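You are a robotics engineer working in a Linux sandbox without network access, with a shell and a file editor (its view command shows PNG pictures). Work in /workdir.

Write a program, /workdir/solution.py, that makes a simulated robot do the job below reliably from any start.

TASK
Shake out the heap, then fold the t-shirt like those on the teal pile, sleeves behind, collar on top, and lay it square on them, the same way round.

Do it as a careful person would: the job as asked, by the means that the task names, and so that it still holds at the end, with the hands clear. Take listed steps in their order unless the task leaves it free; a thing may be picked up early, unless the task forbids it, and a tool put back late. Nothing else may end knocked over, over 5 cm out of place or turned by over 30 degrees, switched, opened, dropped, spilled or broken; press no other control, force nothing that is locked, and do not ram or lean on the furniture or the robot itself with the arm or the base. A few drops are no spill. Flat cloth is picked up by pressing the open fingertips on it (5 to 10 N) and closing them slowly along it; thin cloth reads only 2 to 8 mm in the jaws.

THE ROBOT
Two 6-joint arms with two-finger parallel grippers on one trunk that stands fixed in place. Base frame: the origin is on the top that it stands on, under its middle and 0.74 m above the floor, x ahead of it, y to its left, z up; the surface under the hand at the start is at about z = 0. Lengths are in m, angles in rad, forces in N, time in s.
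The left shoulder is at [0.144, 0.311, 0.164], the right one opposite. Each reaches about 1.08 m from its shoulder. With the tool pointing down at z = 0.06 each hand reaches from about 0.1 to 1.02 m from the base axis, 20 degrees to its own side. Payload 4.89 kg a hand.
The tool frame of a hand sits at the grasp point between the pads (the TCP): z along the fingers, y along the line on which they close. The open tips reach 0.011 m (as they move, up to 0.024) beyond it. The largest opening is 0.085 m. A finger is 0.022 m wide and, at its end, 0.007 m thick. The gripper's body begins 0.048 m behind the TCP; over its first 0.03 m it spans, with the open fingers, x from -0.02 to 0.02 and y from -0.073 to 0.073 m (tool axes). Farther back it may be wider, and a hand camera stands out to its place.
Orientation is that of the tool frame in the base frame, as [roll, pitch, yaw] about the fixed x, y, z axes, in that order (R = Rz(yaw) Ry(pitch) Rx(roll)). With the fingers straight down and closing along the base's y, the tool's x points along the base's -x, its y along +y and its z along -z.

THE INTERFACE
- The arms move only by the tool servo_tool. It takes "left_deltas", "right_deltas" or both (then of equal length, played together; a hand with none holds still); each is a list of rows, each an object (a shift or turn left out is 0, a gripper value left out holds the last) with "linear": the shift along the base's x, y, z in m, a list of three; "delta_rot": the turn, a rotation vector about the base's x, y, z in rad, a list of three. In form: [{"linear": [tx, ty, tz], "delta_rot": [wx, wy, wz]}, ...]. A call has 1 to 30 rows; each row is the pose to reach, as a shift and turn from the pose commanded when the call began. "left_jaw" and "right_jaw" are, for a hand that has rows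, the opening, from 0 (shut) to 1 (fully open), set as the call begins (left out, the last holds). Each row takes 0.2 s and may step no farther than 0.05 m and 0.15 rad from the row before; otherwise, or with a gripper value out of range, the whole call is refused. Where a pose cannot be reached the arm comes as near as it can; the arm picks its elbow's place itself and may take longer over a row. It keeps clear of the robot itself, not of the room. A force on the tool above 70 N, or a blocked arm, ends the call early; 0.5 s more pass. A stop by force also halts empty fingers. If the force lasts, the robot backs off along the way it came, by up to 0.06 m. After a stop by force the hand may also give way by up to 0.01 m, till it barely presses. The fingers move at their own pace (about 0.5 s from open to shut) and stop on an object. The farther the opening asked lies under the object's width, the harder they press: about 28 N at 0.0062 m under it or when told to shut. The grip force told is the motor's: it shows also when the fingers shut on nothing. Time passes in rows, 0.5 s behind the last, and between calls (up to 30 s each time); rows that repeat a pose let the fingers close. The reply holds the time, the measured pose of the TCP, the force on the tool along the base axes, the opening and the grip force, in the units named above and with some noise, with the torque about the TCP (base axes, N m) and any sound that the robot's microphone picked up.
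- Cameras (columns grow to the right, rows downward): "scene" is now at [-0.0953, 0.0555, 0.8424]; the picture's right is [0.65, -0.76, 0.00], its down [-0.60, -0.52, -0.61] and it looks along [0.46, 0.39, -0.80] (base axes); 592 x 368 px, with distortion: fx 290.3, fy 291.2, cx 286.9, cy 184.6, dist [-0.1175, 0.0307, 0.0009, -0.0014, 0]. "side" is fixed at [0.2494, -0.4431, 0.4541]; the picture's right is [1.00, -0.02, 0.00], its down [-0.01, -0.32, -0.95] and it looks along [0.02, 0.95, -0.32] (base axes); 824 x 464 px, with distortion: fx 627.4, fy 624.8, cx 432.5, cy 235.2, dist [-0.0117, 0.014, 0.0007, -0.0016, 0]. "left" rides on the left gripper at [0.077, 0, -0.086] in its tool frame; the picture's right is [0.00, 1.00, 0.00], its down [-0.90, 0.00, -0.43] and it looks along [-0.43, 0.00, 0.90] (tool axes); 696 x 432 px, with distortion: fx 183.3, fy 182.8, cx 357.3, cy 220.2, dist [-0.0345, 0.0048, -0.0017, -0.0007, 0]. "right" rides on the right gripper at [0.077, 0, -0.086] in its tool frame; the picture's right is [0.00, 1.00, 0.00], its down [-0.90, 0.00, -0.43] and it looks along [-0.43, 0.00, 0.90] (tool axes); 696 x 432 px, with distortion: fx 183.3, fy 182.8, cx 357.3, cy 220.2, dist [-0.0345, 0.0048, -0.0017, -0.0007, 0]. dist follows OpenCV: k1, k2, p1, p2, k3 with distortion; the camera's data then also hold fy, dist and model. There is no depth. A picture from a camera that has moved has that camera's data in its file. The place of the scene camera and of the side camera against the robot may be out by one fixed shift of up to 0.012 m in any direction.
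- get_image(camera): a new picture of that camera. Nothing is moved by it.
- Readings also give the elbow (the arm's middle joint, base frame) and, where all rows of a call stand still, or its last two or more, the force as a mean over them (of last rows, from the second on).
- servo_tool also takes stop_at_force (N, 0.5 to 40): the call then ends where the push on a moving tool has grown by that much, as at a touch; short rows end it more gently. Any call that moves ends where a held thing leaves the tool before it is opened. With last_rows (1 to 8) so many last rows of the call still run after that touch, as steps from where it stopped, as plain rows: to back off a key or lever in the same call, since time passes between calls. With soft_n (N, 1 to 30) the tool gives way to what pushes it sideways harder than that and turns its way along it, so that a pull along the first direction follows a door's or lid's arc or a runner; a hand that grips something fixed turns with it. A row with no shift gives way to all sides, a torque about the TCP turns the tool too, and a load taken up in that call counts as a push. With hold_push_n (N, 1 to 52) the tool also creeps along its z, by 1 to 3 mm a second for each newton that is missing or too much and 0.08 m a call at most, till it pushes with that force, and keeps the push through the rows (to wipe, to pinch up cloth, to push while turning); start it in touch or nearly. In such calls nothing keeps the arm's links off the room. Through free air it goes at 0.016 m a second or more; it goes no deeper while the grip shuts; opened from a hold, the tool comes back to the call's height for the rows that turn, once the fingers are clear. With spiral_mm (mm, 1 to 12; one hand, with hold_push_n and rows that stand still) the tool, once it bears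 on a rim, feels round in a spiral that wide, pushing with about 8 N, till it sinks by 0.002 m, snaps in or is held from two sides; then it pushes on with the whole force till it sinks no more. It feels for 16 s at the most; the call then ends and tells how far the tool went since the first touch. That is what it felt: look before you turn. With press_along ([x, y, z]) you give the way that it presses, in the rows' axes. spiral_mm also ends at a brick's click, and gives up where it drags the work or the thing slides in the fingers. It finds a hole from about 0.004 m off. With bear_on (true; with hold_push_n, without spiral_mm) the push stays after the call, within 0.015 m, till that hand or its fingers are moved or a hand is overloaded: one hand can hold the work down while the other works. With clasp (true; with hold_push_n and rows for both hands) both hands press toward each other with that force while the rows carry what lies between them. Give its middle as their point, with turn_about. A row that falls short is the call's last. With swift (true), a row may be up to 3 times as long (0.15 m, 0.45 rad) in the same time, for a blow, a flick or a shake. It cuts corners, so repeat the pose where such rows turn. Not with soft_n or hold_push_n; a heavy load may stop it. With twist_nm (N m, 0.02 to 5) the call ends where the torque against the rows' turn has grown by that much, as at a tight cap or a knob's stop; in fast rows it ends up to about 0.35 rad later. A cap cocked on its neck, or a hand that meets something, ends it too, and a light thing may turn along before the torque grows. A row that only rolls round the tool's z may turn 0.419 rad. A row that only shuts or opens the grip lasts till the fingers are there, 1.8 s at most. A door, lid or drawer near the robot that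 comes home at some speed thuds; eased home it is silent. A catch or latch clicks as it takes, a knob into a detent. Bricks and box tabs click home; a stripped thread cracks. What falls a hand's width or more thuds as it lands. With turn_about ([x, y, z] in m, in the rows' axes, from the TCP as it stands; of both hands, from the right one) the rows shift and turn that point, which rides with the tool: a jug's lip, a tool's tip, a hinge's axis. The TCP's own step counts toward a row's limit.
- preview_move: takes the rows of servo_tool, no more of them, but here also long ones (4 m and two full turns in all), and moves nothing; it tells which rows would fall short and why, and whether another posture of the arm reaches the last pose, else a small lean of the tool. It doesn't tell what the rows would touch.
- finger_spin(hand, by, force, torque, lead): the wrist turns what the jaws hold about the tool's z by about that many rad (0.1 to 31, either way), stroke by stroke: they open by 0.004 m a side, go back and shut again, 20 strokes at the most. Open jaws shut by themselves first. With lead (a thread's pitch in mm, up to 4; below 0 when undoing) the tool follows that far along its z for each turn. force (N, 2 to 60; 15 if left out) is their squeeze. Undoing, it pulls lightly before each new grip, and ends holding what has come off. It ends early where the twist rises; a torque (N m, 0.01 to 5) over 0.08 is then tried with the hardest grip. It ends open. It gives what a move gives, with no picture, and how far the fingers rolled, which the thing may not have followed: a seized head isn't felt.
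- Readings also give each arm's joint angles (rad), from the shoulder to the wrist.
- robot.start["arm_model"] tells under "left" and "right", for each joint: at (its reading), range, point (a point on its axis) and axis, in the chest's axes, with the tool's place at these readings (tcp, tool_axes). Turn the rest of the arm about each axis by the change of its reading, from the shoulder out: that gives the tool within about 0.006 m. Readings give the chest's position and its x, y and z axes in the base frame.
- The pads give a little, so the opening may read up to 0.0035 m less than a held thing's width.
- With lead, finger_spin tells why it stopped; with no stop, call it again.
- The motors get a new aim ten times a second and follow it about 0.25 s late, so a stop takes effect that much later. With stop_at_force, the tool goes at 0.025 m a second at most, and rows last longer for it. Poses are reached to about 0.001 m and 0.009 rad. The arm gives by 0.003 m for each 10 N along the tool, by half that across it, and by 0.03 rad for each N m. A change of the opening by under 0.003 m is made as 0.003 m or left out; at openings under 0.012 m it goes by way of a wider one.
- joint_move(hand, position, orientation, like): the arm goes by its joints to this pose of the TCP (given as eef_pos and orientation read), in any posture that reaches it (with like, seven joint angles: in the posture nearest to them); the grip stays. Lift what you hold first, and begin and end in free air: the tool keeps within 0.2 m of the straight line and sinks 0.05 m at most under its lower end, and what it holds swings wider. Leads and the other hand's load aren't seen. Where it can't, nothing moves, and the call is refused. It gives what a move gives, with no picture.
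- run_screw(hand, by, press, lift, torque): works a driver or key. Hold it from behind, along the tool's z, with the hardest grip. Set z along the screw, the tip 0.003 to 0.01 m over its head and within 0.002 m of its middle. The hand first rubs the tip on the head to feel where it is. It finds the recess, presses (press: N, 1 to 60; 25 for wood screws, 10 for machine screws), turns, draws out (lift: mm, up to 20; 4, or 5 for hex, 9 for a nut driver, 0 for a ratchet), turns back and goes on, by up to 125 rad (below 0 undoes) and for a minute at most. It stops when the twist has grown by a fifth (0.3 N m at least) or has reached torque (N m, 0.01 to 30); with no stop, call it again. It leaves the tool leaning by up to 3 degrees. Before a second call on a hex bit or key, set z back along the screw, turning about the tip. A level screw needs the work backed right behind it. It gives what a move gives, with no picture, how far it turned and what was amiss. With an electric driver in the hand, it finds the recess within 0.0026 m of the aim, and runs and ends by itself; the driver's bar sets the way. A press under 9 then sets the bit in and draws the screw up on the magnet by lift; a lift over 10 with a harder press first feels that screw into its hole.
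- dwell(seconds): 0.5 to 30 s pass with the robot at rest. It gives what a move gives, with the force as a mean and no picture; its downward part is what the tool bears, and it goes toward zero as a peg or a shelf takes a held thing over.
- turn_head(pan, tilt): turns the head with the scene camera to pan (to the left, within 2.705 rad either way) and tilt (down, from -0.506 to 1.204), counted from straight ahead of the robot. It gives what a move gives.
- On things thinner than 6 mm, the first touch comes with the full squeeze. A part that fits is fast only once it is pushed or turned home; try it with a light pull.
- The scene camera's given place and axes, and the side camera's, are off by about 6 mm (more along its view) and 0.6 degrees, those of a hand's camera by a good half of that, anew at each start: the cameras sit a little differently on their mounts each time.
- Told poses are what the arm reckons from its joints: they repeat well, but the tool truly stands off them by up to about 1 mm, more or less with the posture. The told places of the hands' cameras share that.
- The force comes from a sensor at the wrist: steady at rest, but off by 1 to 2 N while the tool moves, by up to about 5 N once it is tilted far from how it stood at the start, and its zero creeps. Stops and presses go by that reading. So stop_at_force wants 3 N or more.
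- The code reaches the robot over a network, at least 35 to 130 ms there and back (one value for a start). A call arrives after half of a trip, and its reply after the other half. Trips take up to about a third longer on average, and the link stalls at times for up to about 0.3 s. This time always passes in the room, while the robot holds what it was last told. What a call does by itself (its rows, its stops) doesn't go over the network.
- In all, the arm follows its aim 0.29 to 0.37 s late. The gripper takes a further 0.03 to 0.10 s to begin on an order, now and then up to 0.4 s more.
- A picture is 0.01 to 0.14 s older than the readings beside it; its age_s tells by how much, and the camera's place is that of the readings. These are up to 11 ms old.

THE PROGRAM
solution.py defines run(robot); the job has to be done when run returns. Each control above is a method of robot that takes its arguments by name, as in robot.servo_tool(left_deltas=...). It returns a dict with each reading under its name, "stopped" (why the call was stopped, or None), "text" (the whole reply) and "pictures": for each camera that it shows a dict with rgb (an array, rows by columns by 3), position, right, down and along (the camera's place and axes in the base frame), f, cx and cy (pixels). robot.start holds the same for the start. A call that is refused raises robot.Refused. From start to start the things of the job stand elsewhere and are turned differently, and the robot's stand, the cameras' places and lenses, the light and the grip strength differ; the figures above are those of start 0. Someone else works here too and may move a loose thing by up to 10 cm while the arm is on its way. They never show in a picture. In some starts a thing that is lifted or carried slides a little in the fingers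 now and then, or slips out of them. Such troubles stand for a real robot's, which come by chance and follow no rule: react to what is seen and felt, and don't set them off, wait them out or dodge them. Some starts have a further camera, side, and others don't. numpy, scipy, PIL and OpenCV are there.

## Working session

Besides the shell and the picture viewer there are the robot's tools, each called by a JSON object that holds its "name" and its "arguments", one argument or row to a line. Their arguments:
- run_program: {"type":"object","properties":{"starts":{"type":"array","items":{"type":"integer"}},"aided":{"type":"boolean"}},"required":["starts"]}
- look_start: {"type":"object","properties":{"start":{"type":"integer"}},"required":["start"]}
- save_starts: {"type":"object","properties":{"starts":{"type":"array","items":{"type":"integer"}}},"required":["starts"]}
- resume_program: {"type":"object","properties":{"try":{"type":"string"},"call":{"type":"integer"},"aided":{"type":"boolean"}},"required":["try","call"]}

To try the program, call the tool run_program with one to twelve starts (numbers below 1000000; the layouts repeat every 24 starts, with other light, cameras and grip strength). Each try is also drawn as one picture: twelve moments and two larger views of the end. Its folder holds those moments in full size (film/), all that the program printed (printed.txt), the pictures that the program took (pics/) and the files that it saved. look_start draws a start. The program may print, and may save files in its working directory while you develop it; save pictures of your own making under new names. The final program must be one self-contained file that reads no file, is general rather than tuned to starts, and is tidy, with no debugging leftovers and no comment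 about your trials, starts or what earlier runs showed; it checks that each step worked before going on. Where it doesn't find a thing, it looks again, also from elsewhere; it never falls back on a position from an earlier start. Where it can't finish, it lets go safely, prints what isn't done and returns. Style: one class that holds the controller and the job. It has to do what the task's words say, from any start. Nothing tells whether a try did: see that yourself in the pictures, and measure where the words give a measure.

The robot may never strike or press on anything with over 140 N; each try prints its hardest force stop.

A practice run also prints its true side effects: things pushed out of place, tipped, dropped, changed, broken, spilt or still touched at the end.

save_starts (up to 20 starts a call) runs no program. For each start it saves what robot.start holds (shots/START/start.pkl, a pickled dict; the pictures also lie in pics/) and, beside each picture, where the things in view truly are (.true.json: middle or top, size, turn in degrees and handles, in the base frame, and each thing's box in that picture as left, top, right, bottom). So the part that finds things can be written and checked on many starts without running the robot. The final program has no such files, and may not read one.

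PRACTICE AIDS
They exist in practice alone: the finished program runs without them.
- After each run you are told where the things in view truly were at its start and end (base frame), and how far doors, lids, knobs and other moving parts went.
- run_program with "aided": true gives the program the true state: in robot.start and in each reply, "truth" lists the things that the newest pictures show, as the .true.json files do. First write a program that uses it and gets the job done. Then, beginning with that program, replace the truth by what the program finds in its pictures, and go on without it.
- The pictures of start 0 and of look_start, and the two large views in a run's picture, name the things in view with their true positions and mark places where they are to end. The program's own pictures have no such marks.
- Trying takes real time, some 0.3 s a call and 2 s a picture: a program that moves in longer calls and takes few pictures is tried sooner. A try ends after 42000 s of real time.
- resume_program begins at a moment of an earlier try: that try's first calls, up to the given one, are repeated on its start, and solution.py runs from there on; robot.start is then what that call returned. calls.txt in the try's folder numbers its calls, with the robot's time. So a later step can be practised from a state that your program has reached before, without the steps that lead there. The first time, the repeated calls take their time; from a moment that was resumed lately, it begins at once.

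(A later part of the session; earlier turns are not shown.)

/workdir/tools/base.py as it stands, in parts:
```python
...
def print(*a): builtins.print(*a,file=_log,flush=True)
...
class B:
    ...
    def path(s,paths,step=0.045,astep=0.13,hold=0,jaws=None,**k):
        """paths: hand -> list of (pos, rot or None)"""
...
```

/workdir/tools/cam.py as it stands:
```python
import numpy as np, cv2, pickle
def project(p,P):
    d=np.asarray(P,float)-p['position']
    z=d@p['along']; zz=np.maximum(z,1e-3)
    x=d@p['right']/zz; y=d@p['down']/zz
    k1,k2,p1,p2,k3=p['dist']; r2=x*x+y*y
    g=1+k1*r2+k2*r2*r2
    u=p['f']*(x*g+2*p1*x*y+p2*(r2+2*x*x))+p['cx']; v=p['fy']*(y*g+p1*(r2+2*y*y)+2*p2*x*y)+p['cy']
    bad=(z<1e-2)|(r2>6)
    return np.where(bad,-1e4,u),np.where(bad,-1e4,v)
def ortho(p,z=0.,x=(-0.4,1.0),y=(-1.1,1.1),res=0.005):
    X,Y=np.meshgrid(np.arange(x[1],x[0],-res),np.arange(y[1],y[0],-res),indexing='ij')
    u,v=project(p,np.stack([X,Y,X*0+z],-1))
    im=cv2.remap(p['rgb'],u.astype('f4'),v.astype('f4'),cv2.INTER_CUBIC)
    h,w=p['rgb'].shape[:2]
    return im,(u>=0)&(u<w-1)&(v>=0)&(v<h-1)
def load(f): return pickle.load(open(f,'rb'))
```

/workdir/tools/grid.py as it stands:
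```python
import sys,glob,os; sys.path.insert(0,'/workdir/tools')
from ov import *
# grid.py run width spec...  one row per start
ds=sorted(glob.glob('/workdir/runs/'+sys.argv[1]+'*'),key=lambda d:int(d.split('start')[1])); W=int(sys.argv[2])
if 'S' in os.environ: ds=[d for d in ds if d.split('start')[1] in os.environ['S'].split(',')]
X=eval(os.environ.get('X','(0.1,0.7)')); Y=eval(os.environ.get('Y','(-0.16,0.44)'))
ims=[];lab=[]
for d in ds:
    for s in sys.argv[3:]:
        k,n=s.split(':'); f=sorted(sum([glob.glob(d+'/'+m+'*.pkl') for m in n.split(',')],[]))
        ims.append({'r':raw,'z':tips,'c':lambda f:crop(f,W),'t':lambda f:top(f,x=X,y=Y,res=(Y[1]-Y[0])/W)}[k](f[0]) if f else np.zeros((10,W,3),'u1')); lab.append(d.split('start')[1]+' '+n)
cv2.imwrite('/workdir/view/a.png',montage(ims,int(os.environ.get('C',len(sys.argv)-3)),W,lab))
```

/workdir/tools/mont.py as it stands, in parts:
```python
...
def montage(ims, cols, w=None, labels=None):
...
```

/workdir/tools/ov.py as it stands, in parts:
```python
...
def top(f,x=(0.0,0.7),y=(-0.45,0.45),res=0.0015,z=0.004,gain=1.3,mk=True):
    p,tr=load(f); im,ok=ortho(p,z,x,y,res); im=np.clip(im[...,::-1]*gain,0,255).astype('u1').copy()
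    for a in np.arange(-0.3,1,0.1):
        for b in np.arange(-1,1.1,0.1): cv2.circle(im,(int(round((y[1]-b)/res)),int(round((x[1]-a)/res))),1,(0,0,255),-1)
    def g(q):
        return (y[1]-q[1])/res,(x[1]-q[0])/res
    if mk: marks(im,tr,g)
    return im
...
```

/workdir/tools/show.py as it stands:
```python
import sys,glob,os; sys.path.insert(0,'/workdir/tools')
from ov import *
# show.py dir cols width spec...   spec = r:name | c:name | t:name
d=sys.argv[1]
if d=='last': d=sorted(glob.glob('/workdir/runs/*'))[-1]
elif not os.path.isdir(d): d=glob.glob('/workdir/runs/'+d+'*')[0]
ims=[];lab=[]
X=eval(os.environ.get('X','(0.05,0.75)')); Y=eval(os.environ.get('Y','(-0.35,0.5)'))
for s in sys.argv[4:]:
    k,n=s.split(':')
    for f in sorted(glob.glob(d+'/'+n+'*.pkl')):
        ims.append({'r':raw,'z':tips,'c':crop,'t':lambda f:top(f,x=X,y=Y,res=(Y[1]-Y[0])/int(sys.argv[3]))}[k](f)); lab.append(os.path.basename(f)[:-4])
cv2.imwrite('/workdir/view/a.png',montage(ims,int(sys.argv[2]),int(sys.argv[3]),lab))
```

View /workdir/view/b.png

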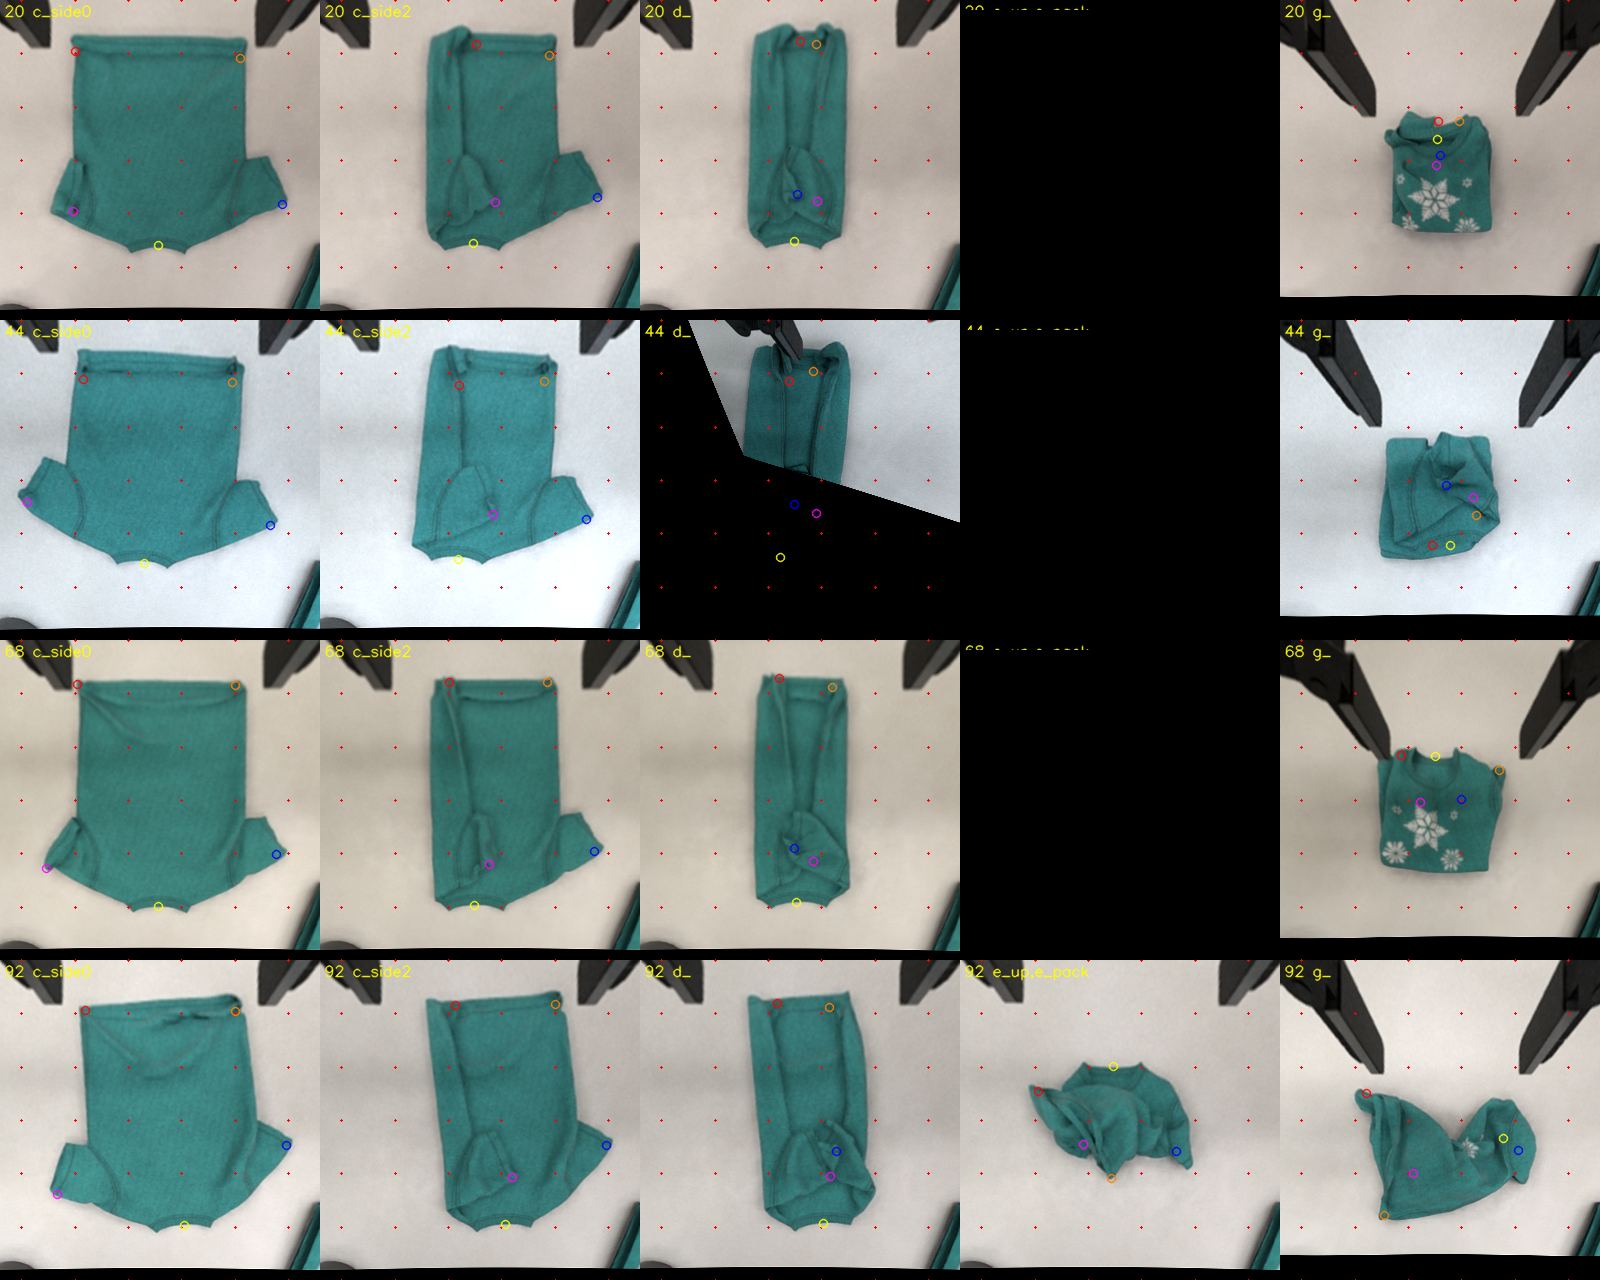

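View /workdir/view/a.png

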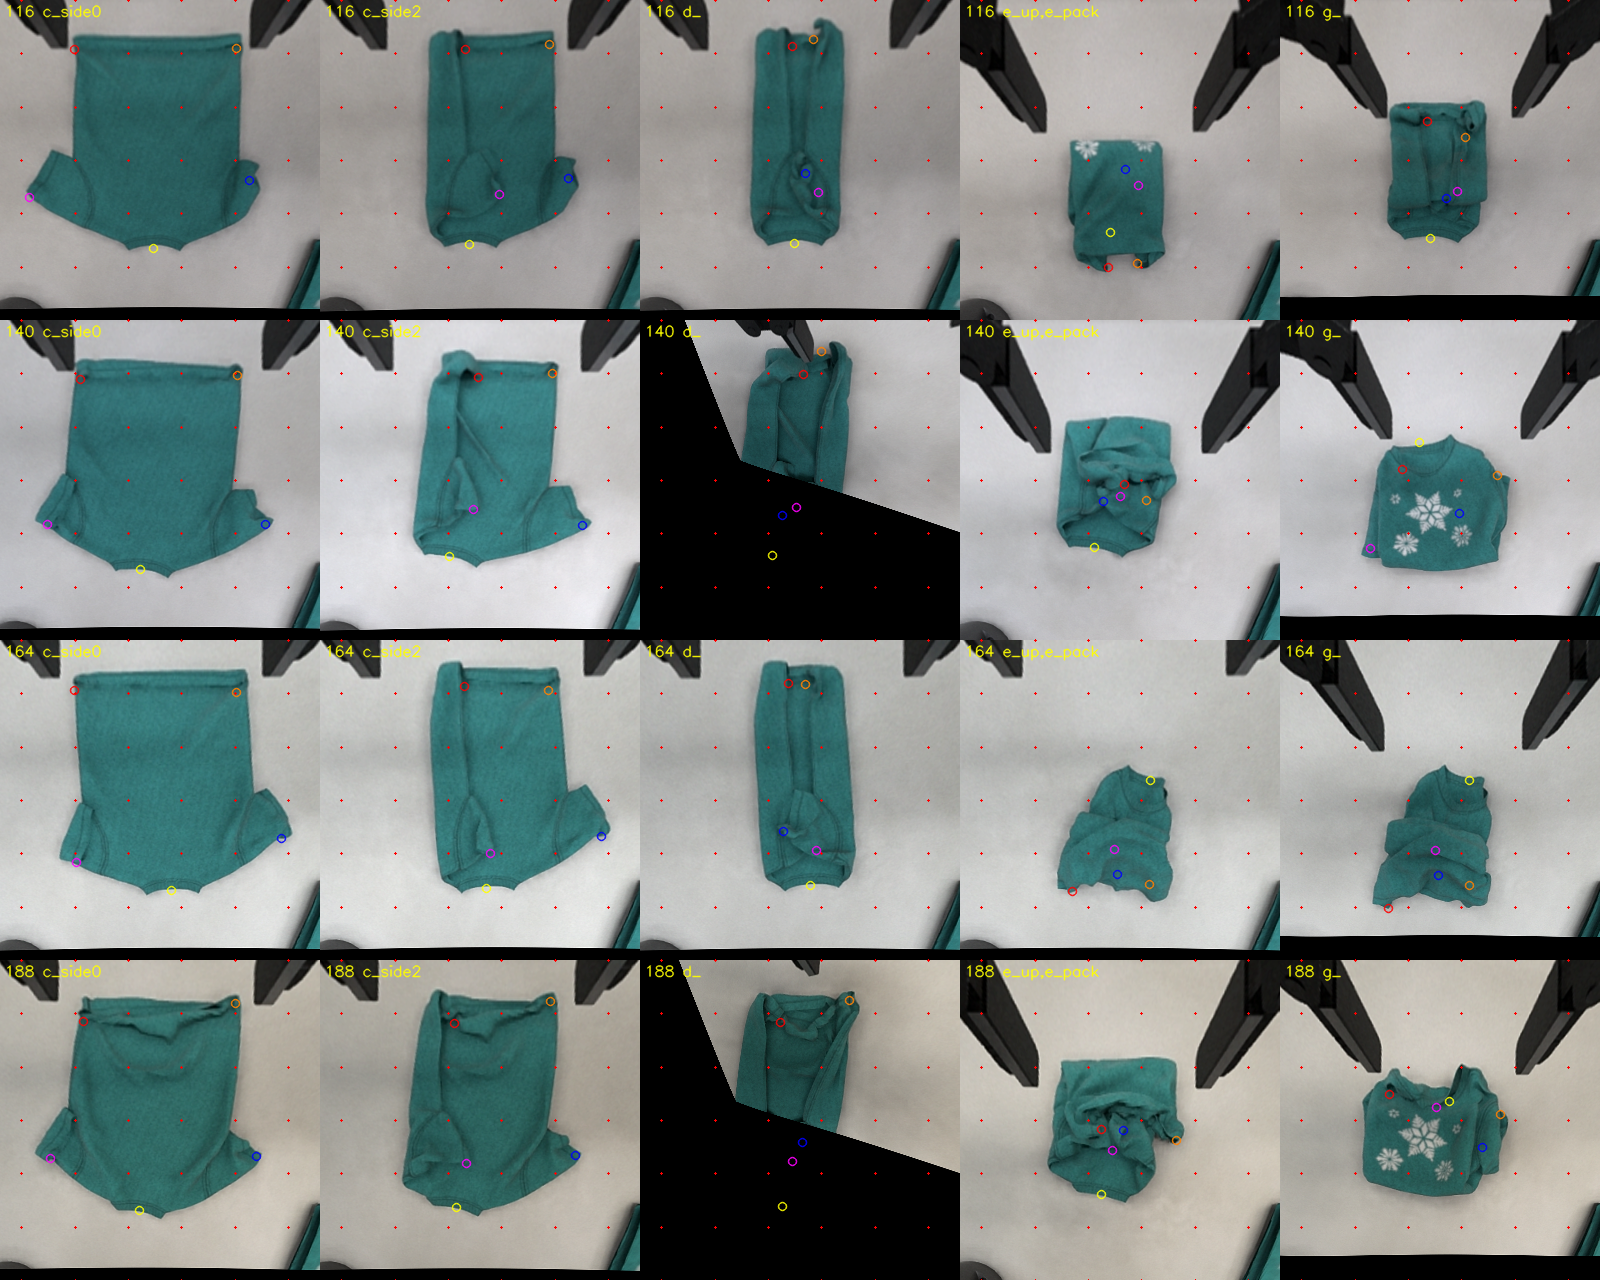

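```bash
cd /workdir
X='(0.2,0.6)' Y='(-0.05,0.35)' python3 tools/show.py 018_start68 3 530 t:d_ c:e_hang r:f_ t:g_ c:h_ c:b_; tail -32 runs/018_start68/log.txt | cut -c1-290 | grep -v "^pic"; grep -A1 "d_strip" -B3 runs/018_start44/log.txt | cut -c1-250;  grep -B7 "e_up" runs/018_start164/log.txt | cut -c1-250
```

```text
     {'centre': [0.401, 0.123, 0.006], 'corners': [[0.192, 0.206, 0.002], [0.302, -0.08, 0.005], [0.626, 0.016, 0.011], [0.628, 0.23, 0.005]], 'top_z': 0.038, 'own_corners': [[0.62, 0.197, 0.025], [0.62, 0.013, 0.018], [0.304, -0.074, 0.001], [0.279, 0.122, 0.018]], 'lies_open': 0.71, 'nec
servo_tool t 88.3 real 1.5 stop  L [0.5497, 0.1401, 0.2496] [-0.4, 0.4, -0.2] 0.0853 R [0.3093, -0.1001, 0.2506] [-0.4, 0.0, -0.3] 0.0257 []
servo_tool t 90.6 real 14.2 stop  L [0.6014, 0.028, 0.0317] [0.1, -0.2, 0.4] 0.0601 R [0.3202, -0.0594, 0.032] [-0.2, -0.7, 0.1] 0.0595 []
servo_tool t 95.6 real 147.4 stop  L [0.6019, 0.0275, 0.0243] [0.4, 0.2, 7.2] 0.0425 R [0.3209, -0.0597, 0.024] [-0.8, 0.2, 6.3] 0.0425 []
servo_tool t 96.9 real 41.9 stop  L [0.6025, 0.0282, 0.0257] [0.9, 1.0, 7.9] 0.026 R [0.3211, -0.0589, 0.0258] [-1.4, 1.0, 7.3] 0.0264 []
servo_tool t 98.2 real 42.0 stop  L [0.6024, 0.0279, 0.0262] [0.1, 1.9, 6.7] 0.0139 R [0.3209, -0.0588, 0.0263] [0.7, 1.5, 7.0] 0.0139 []
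servo_tool t 103.9 real 200.1 stop  L [0.6021, 0.0276, 0.0265] [0.2, 0.6, 6.5] 0.0056 R [0.321, -0.0584, 0.0263] [0.4, 1.2, 7.3] 0.0053 []
PINCH 0 1 {'left': (0.0056, np.float64(0.0)), 'right': (0.0053, np.float64(0.0))}
servo_tool t 106.2 real 83.7 stop  L [0.6002, 0.0898, 0.0324] [-2.2, 0.2, 3.2] 0.0053 R [0.3171, 0.1642, 0.0326] [0.2, 0.7, 0.3] 0.0031 []
servo_tool t 108.1 real 57.9 stop  L [0.6003, 0.0897, 0.1514] [-1.7, 0.7, 0.8] 0.0251 R [0.317, 0.1634, 0.1525] [0.1, 1.5, -0.2] 0.0251 []
servo_tool t 111.2 real 3.2 stop  L [0.3998, 0.14, 0.3298] [0.2, -0.4, -0.4] 0.0853 R [0.4502, -0.3001, 0.2989] [0.3, 0.4, 0.3] 0.0251 []
     {'centre': [0.405, 0.142, 0.01], 'corners': [[0.216, 0.223, 0.012], [0.227, 0.066, 0.014], [0.632, 0.063, 0.003], [0.636, 0.216, 0.005]], 'top_z': 0.04, 'own_corners': [[0.627, 0.179, 0.021], [0.61, 0.08, 0.027], [0.309, 0.151, 0.029], [0.285, 0.115, 0.008]], 'lies_open': 0.5, 'neck':
servo_tool t 113.9 real 1.9 stop  L [0.2745, 0.2318, 0.1999] [0.1, -0.3, 0.0] 0.0853 R [0.2875, 0.0423, 0.201] [-0.5, -0.3, 0.3] 0.0251 []
servo_tool t 115.6 real 5.3 stop  L [0.2265, 0.2027, 0.0329] [2.3, 4.7, 0.6] 0.0601 R [0.231, 0.0712, 0.0334] [-2.1, -4.1, -0.3] 0.0601 []
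servo_tool t 116.7 real 20.6 stop  L [0.2267, 0.2025, 0.0324] [0.0, 0.6, 0.4] 0.0428 R [0.2317, 0.0724, 0.0335] [-0.1, 0.3, -0.2] 0.0428 []
servo_tool t 117.8 real 27.3 stop  L [0.227, 0.2025, 0.0317] [0.3, 0.4, 0.3] 0.0279 R [0.2318, 0.0724, 0.0316] [-0.1, 0.3, 0.2] 0.0279 []
servo_tool t 123.5 real 169.0 stop  L [0.2276, 0.2025, 0.0273] [-1.0, 1.2, 9.4] 0.0133 R [0.2319, 0.0728, 0.0278] [-1.1, -0.1, 7.3] 0.0136 []
servo_tool t 129.2 real 187.2 stop  L [0.2274, 0.2023, 0.0274] [0.6, 0.9, 6.3] 0.0043 R [0.2317, 0.0733, 0.0276] [-0.4, 1.8, 4.2] 0.0025 []
PINCH 0 1 {'left': (0.0043, np.float64(0.15)), 'right': (0.0025, np.float64(-0.3))}
servo_tool t 132.8 real 108.3 stop  L [0.4194, 0.2126, 0.461] [-0.3, -1.6, -1.2] 0.004 R [0.42, 0.0767, 0.4616] [0.0, 1.5, -0.4] 0.0025 []
     {'centre': [0.452, 0.148, 0.281], 'corners': [[0.399, 0.075, 0.442], [0.5, 0.083, 0.076], [0.496, 0.228, 0.06], [0.406, 0.214, 0.432]], 'top_z': 0.463, 'own_corners': [[0.492, 0.185, 0.062], [0.49, 0.091, 0.068], [0.492, 0.126, 0.358], [0.456, 0.103, 0.379]], 'lies_open': 0.11, 'neck'
servo_tool t 137.9 real 159.6 stop  L [0.4409, 0.2122, 0.0339] [-1.7, 0.9, 6.0] 0.004 R [0.4404, 0.0771, 0.0325] [0.5, 0.9, 2.6] 0.0025 []
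     {'centre': [0.366, 0.151, 0.013], 'corners': [[0.269, 0.058, 0.019], [0.451, 0.026, 0.013], [0.472, 0.251, 0.02], [0.281, 0.245, 0.021]], 'top_z': 0.054, 'own_corners': [[0.484, 0.212, 0.01], [0.455, 0.034, 0.017], [0.398, 0.102, 0.008], [0.396, 0.177, 0.008]], 'lies_open': 0.28, 'nec
servo_tool t 140.5 real 97.1 stop  L [0.44, 0.2121, 0.1536] [0.0, 2.3, 1.7] 0.026 R [0.4396, 0.0775, 0.1528] [0.6, -0.7, 1.7] 0.0251 []
servo_tool t 143.2 real 14.7 stop  L [0.3604, 0.1206, 0.1998] [0.5, 0.2, -0.1] 0.0849 R [0.4496, -0.3003, 0.3] [-0.3, -0.2, 0.1] 0.0251 []
     {'centre': [0.369, 0.149, 0.014], 'corners': [[0.268, 0.058, 0.019], [0.452, 0.022, 0.01], [0.474, 0.253, 0.015], [0.28, 0.243, 0.022]], 'top_z': 0.047, 'own_corners': [[0.484, 0.212, 0.002], [0.456, 0.029, 0.015], [0.4, 0.1, 0.011], [0.396, 0.176, 0.008]], 'lies_open': 0.31, 'neck': 
     {'centre': [0.369, 0.149, 0.014], 'corners': [[0.268, 0.058, 0.019], [0.452, 0.022, 0.01], [0.474, 0.253, 0.015], [0.28, 0.243, 0.022]], 'top_z': 0.047, 'own_corners': [[0.484, 0.212, 0.002], [0.456, 0.029, 0.015], [0.4, 0.1, 0.011], [0.396, 0.176, 0.008]], 'lies_open': 0.31, 'neck': 
servo_tool t 106.1 real 89.5 stop  L [0.604, 0.0888, 0.0322] [-1.3, -0.5, 2.8] 0.0068 R [0.364, 0.1786, 0.0543] [-1.4, 0.3, 0.2] 0.002 []
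servo_tool t 107.9 real 49.2 stop  L [0.6049, 0.1079, 0.0738] [-0.5, 0.6, 0.2] 0.0256 R [0.3656, 0.1973, 0.0977] [-1.1, 0.4, 0.4] 0.0252 []
servo_tool t 109.7 real 33.3 stop  L [0.5745, 0.1132, 0.1126] [-0.8, 0.5, 0.2] 0.0852 R [0.3772, 0.1288, 0.1255] [-0.9, 0.8, 0.2] 0.0252 []
pic d_strip real 1.2
     {'centre': [0.444, 0.15, 0.009], 'corners': [[0.263, 0.079, 0.008], [0.631, 0.067, 0.006], [0.641, 0.21, 0.006], [0.274, 0.255, 0.016]], 'top_z': 0.049, 'own_corners': [[0.584, 0.159, 0.024], [0.603, 0.115, 0.022], [0.354, 0.15, 0.025], [0.337, 
servo_tool t 120.5 real 61.3 stop  L [0.636, 0.2042, 0.0329] [-1.6, -0.3, 7.1] 0.0151 R [0.6279, 0.0807, 0.0279] [-1.4, 1.0, 6.5] 0.0148 []
servo_tool t 126.2 real 251.4 stop  L [0.6359, 0.2039, 0.0335] [-0.9, 0.0, 8.3] 0.0084 R [0.6284, 0.0808, 0.0281] [0.2, -0.5, 6.2] 0.0087 []
PINCH 0 1 {'left': (0.0084, np.float64(0.0)), 'right': (0.0087, np.float64(0.0))}
servo_tool t 130.6 real 152.2 stop  L [0.5535, 0.2098, 0.4999] [0.2, -0.2, -0.5] 0.0064 R [0.5382, 0.0799, 0.5002] [-0.4, 0.3, -0.9] 0.0087 []
servo_tool t 133.2 real 84.9 stop  L [0.3341, 0.2094, 0.325] [-1.2, -0.1, -0.5] 0.0064 R [0.3197, 0.0799, 0.324] [-1.3, 1.0, 0.0] 0.0084 []
servo_tool t 135.1 real 55.3 stop  L [0.3345, 0.2095, 0.4436] [-1.1, -0.1, -0.5] 0.0252 R [0.3199, 0.0802, 0.4438] [-1.9, 0.8, -0.4] 0.0252 []
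servo_tool t 138.4 real 2.9 stop  L [0.4003, 0.1399, 0.3309] [0.1, 0.1, -0.3] 0.0853 R [0.449, -0.3008, 0.2999] [-0.1, 0.4, -0.3] 0.0252 []
pic e_up real 1.4
```

View /workdir/view/a.png

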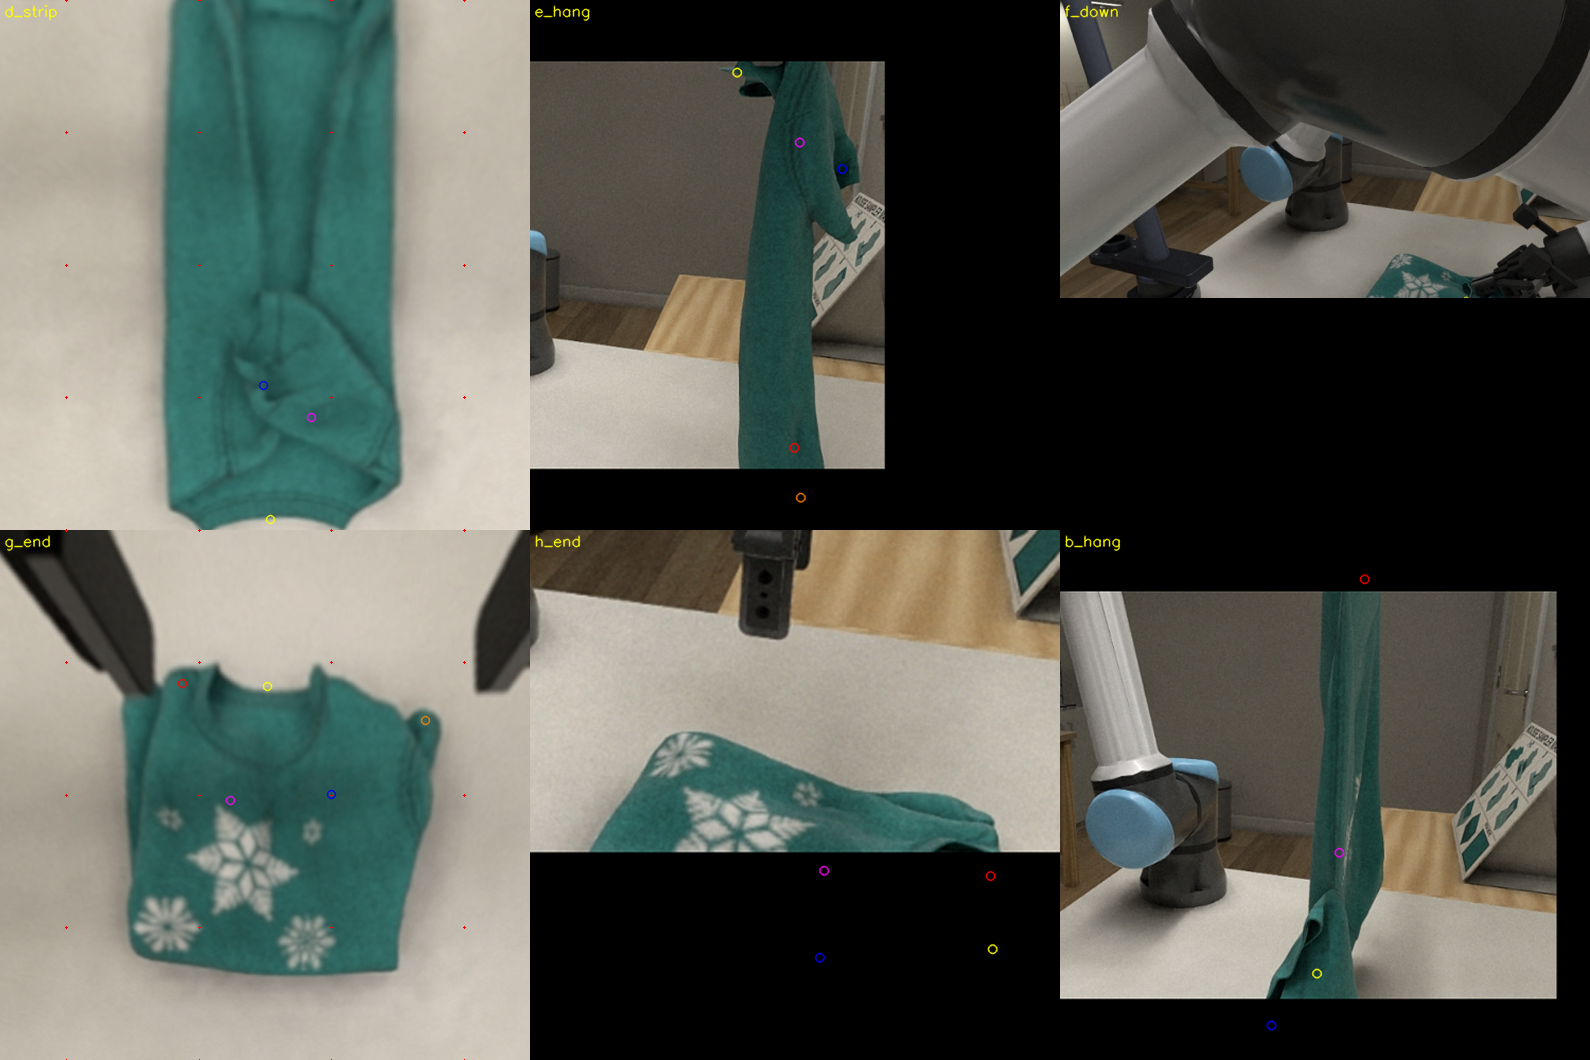

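```bash
cd /workdir
cat > tools/mosaic.py <<'E'
import sys,glob; sys.path.insert(0,'/workdir/tools')
from ov import *
def sdir(i): return '/workdir/runs/%s_start%d'%('006' if i<12 else '007',i)
def mosaic(i,x=(-0.45,1.0),y=(-1.15,1.15),res=0.005):
    out=None
    for f in ('00','02','01'):
        p,tr=load(sdir(i)+'/%s_scene.pkl'%f); im,ok=ortho(p,0.,x,y,res)
        if out is None: out=np.zeros_like(im)
        out[ok]=im[ok]
    return out
if __name__=='__main__':
    L=[int(a) for a in sys.argv[1:]]; ims=[]
    for i in L:
        im=mosaic(i)[...,::-1].copy()
        for a in np.arange(-0.4,1,0.1):
            for b in np.arange(-1.1,1.11,0.1): cv2.circle(im,(int(round((1.15-b)/.005)),int(round((1.0-a)/.005))),0 if abs(a)>.01 and abs(b)>.01 else 1,(0,0,255),-1)
        ims.append(im)
    cv2.imwrite('/workdir/view/a.png',montage(ims,4,460,[str(i) for i in L]))
E
python3 tools/mosaic.py $(seq 0 23)
```

```text
(no output)
```

View /workdir/view/a.png

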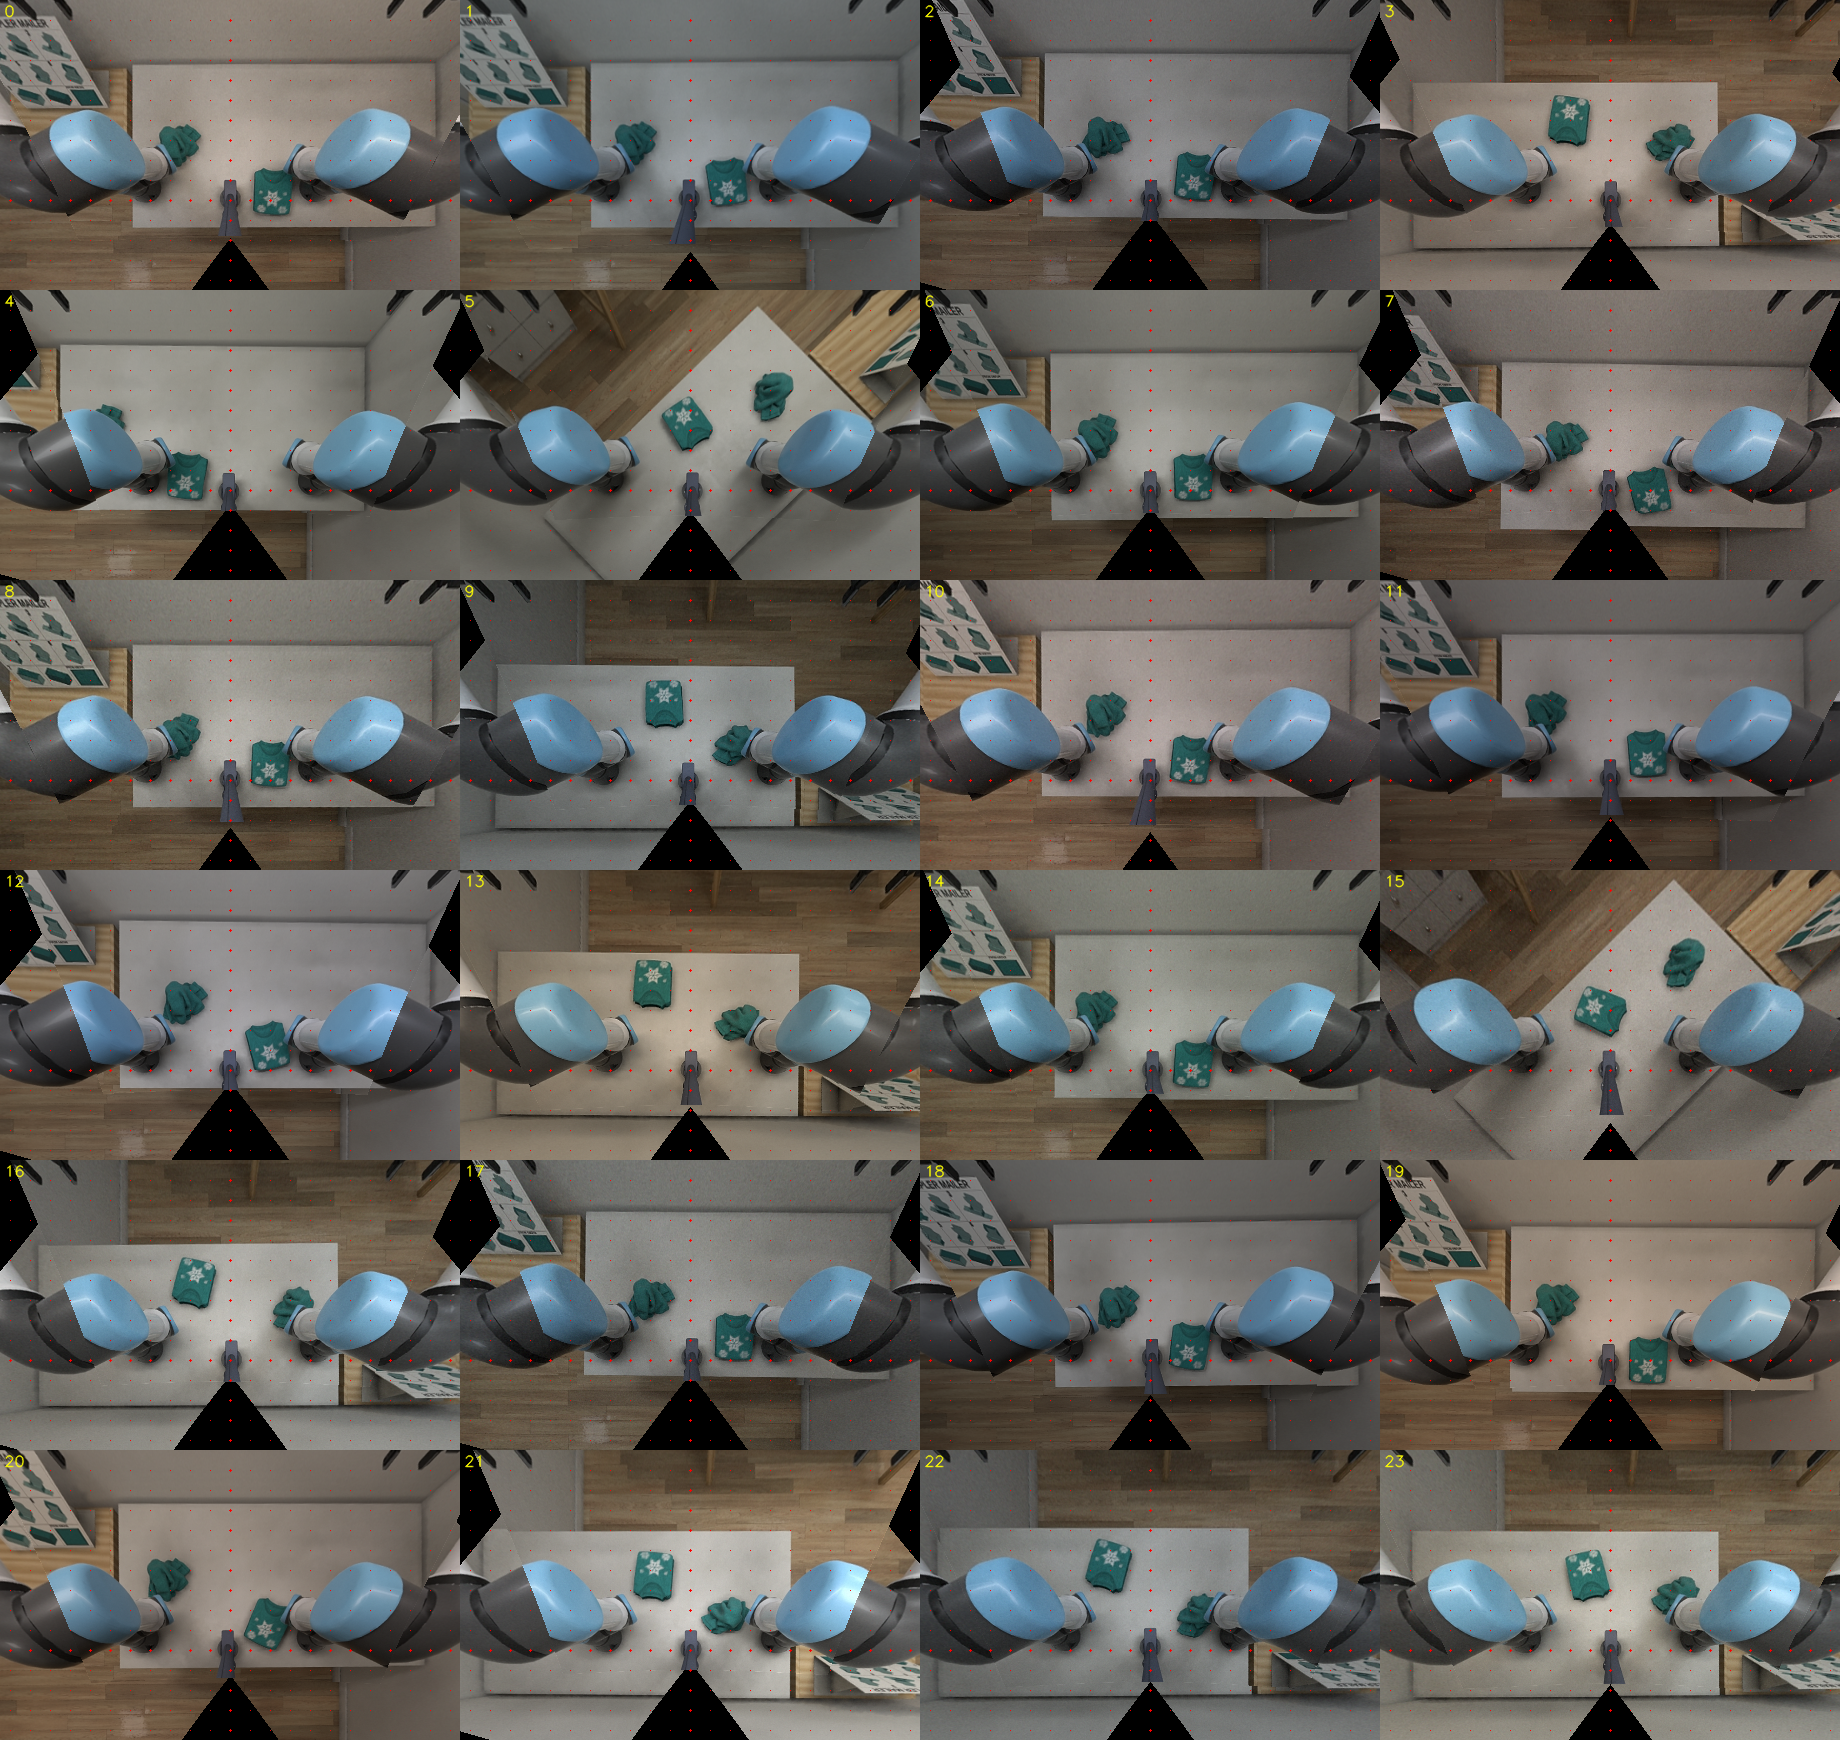

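```bash
cd /workdir; python3 - <<'E'
import sys,glob; sys.path.insert(0,'tools')
from ov import *; from mosaic import sdir
ims=[];lab=[]
for i in range(24):
    best=None
    for f in ('03_left','04_right'):
        p,tr=load(sdir(i)+'/%s.pkl'%f)
        for t in tr or []:
            if 'neck' in t:
                d=np.linalg.norm(np.array(t['centre'][:2])-p['position'][:2])
                if best is None or d<best[0]: best=(d,f,t)
    if best is None: print(i,'none'); continue
    c=best[2]['centre']; o=np.array(best[2]['own_corners']); v=o[3]-o[2]
    print(i,c,'cuffline %.0f'%np.degrees(np.arctan2(v[1],v[0])),np.linalg.norm(v).round(3),o[2,:2],o[3,:2])
    ims.append(top(sdir(i)+'/%s.pkl'%best[1],x=(c[0]-.16,c[0]+.16),y=(c[1]-.16,c[1]+.16),res=0.0012,z=0.01,gain=1.6)); lab.append(str(i))
cv2.imwrite('view/a.png',montage(ims,6,266,lab))
E
```

```text
0 [0.263, 0.258, 0.032] cuffline 123 0.204 [0.316 0.162] [0.205 0.333]
1 [0.269, 0.269, 0.032] cuffline 128 0.204 [0.33  0.177] [0.205 0.338]
2 [0.294, 0.233, 0.032] cuffline 97 0.205 [0.3   0.123] [0.275 0.326]
3 [0.278, -0.302, 0.032] cuffline -83 0.204 [ 0.273 -0.192] [ 0.297 -0.395]
4 [0.305, 0.615, 0.032] cuffline 144 0.204 [0.39  0.544] [0.224 0.663]
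5 [0.477, -0.385, 0.032] cuffline -14 0.205 [ 0.372 -0.351] [ 0.571 -0.399]
6 [0.256, 0.256, 0.032] cuffline 142 0.205 [0.339 0.182] [0.177 0.307]
7 [0.233, 0.229, 0.032] cuffline 106 0.205 [0.256 0.121] [0.199 0.318]
8 [0.211, 0.247, 0.032] cuffline 142 0.204 [0.293 0.173] [0.132 0.298]
9 [0.182, -0.235, 0.031] cuffline -59 0.205 [ 0.132 -0.136] [ 0.238 -0.311]
10 [0.307, 0.222, 0.032] cuffline 128 0.205 [0.369 0.13 ] [0.242 0.291]
11 [0.319, 0.317, 0.032] cuffline 132 0.204 [0.387 0.23 ] [0.25  0.381]
12 [0.321, 0.225, 0.032] cuffline 118 0.205 [0.366 0.124] [0.27  0.305]
13 [0.231, -0.241, 0.032] cuffline -84 0.204 [ 0.228 -0.131] [ 0.249 -0.334]
14 [0.285, 0.287, 0.032] cuffline 123 0.203 [0.337 0.191] [0.227 0.362]
15 [0.516, -0.359, 0.032] cuffline -30 0.204 [ 0.425 -0.298] [ 0.602 -0.399]
16 [0.252, -0.312, 0.032] cuffline -46 0.204 [ 0.181 -0.228] [ 0.324 -0.374]
17 [0.28, 0.212, 0.032] cuffline 105 0.203 [0.3   0.104] [0.249 0.301]
18 [0.253, 0.173, 0.032] cuffline 124 0.204 [0.308 0.078] [0.194 0.247]
19 [0.285, 0.266, 0.032] cuffline 117 0.205 [0.327 0.164] [0.235 0.347]
20 [0.339, 0.298, 0.032] cuffline 123 0.204 [0.393 0.201] [0.281 0.372]
21 [0.163, -0.175, 0.032] cuffline -80 0.204 [ 0.152 -0.065] [ 0.187 -0.266]
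22 [0.155, -0.235, 0.031] cuffline -47 0.205 [ 0.084 -0.149] [ 0.225 -0.298]
23 [0.26, -0.327, 0.032] cuffline -77 0.204 [ 0.243 -0.218] [ 0.29  -0.417]
```

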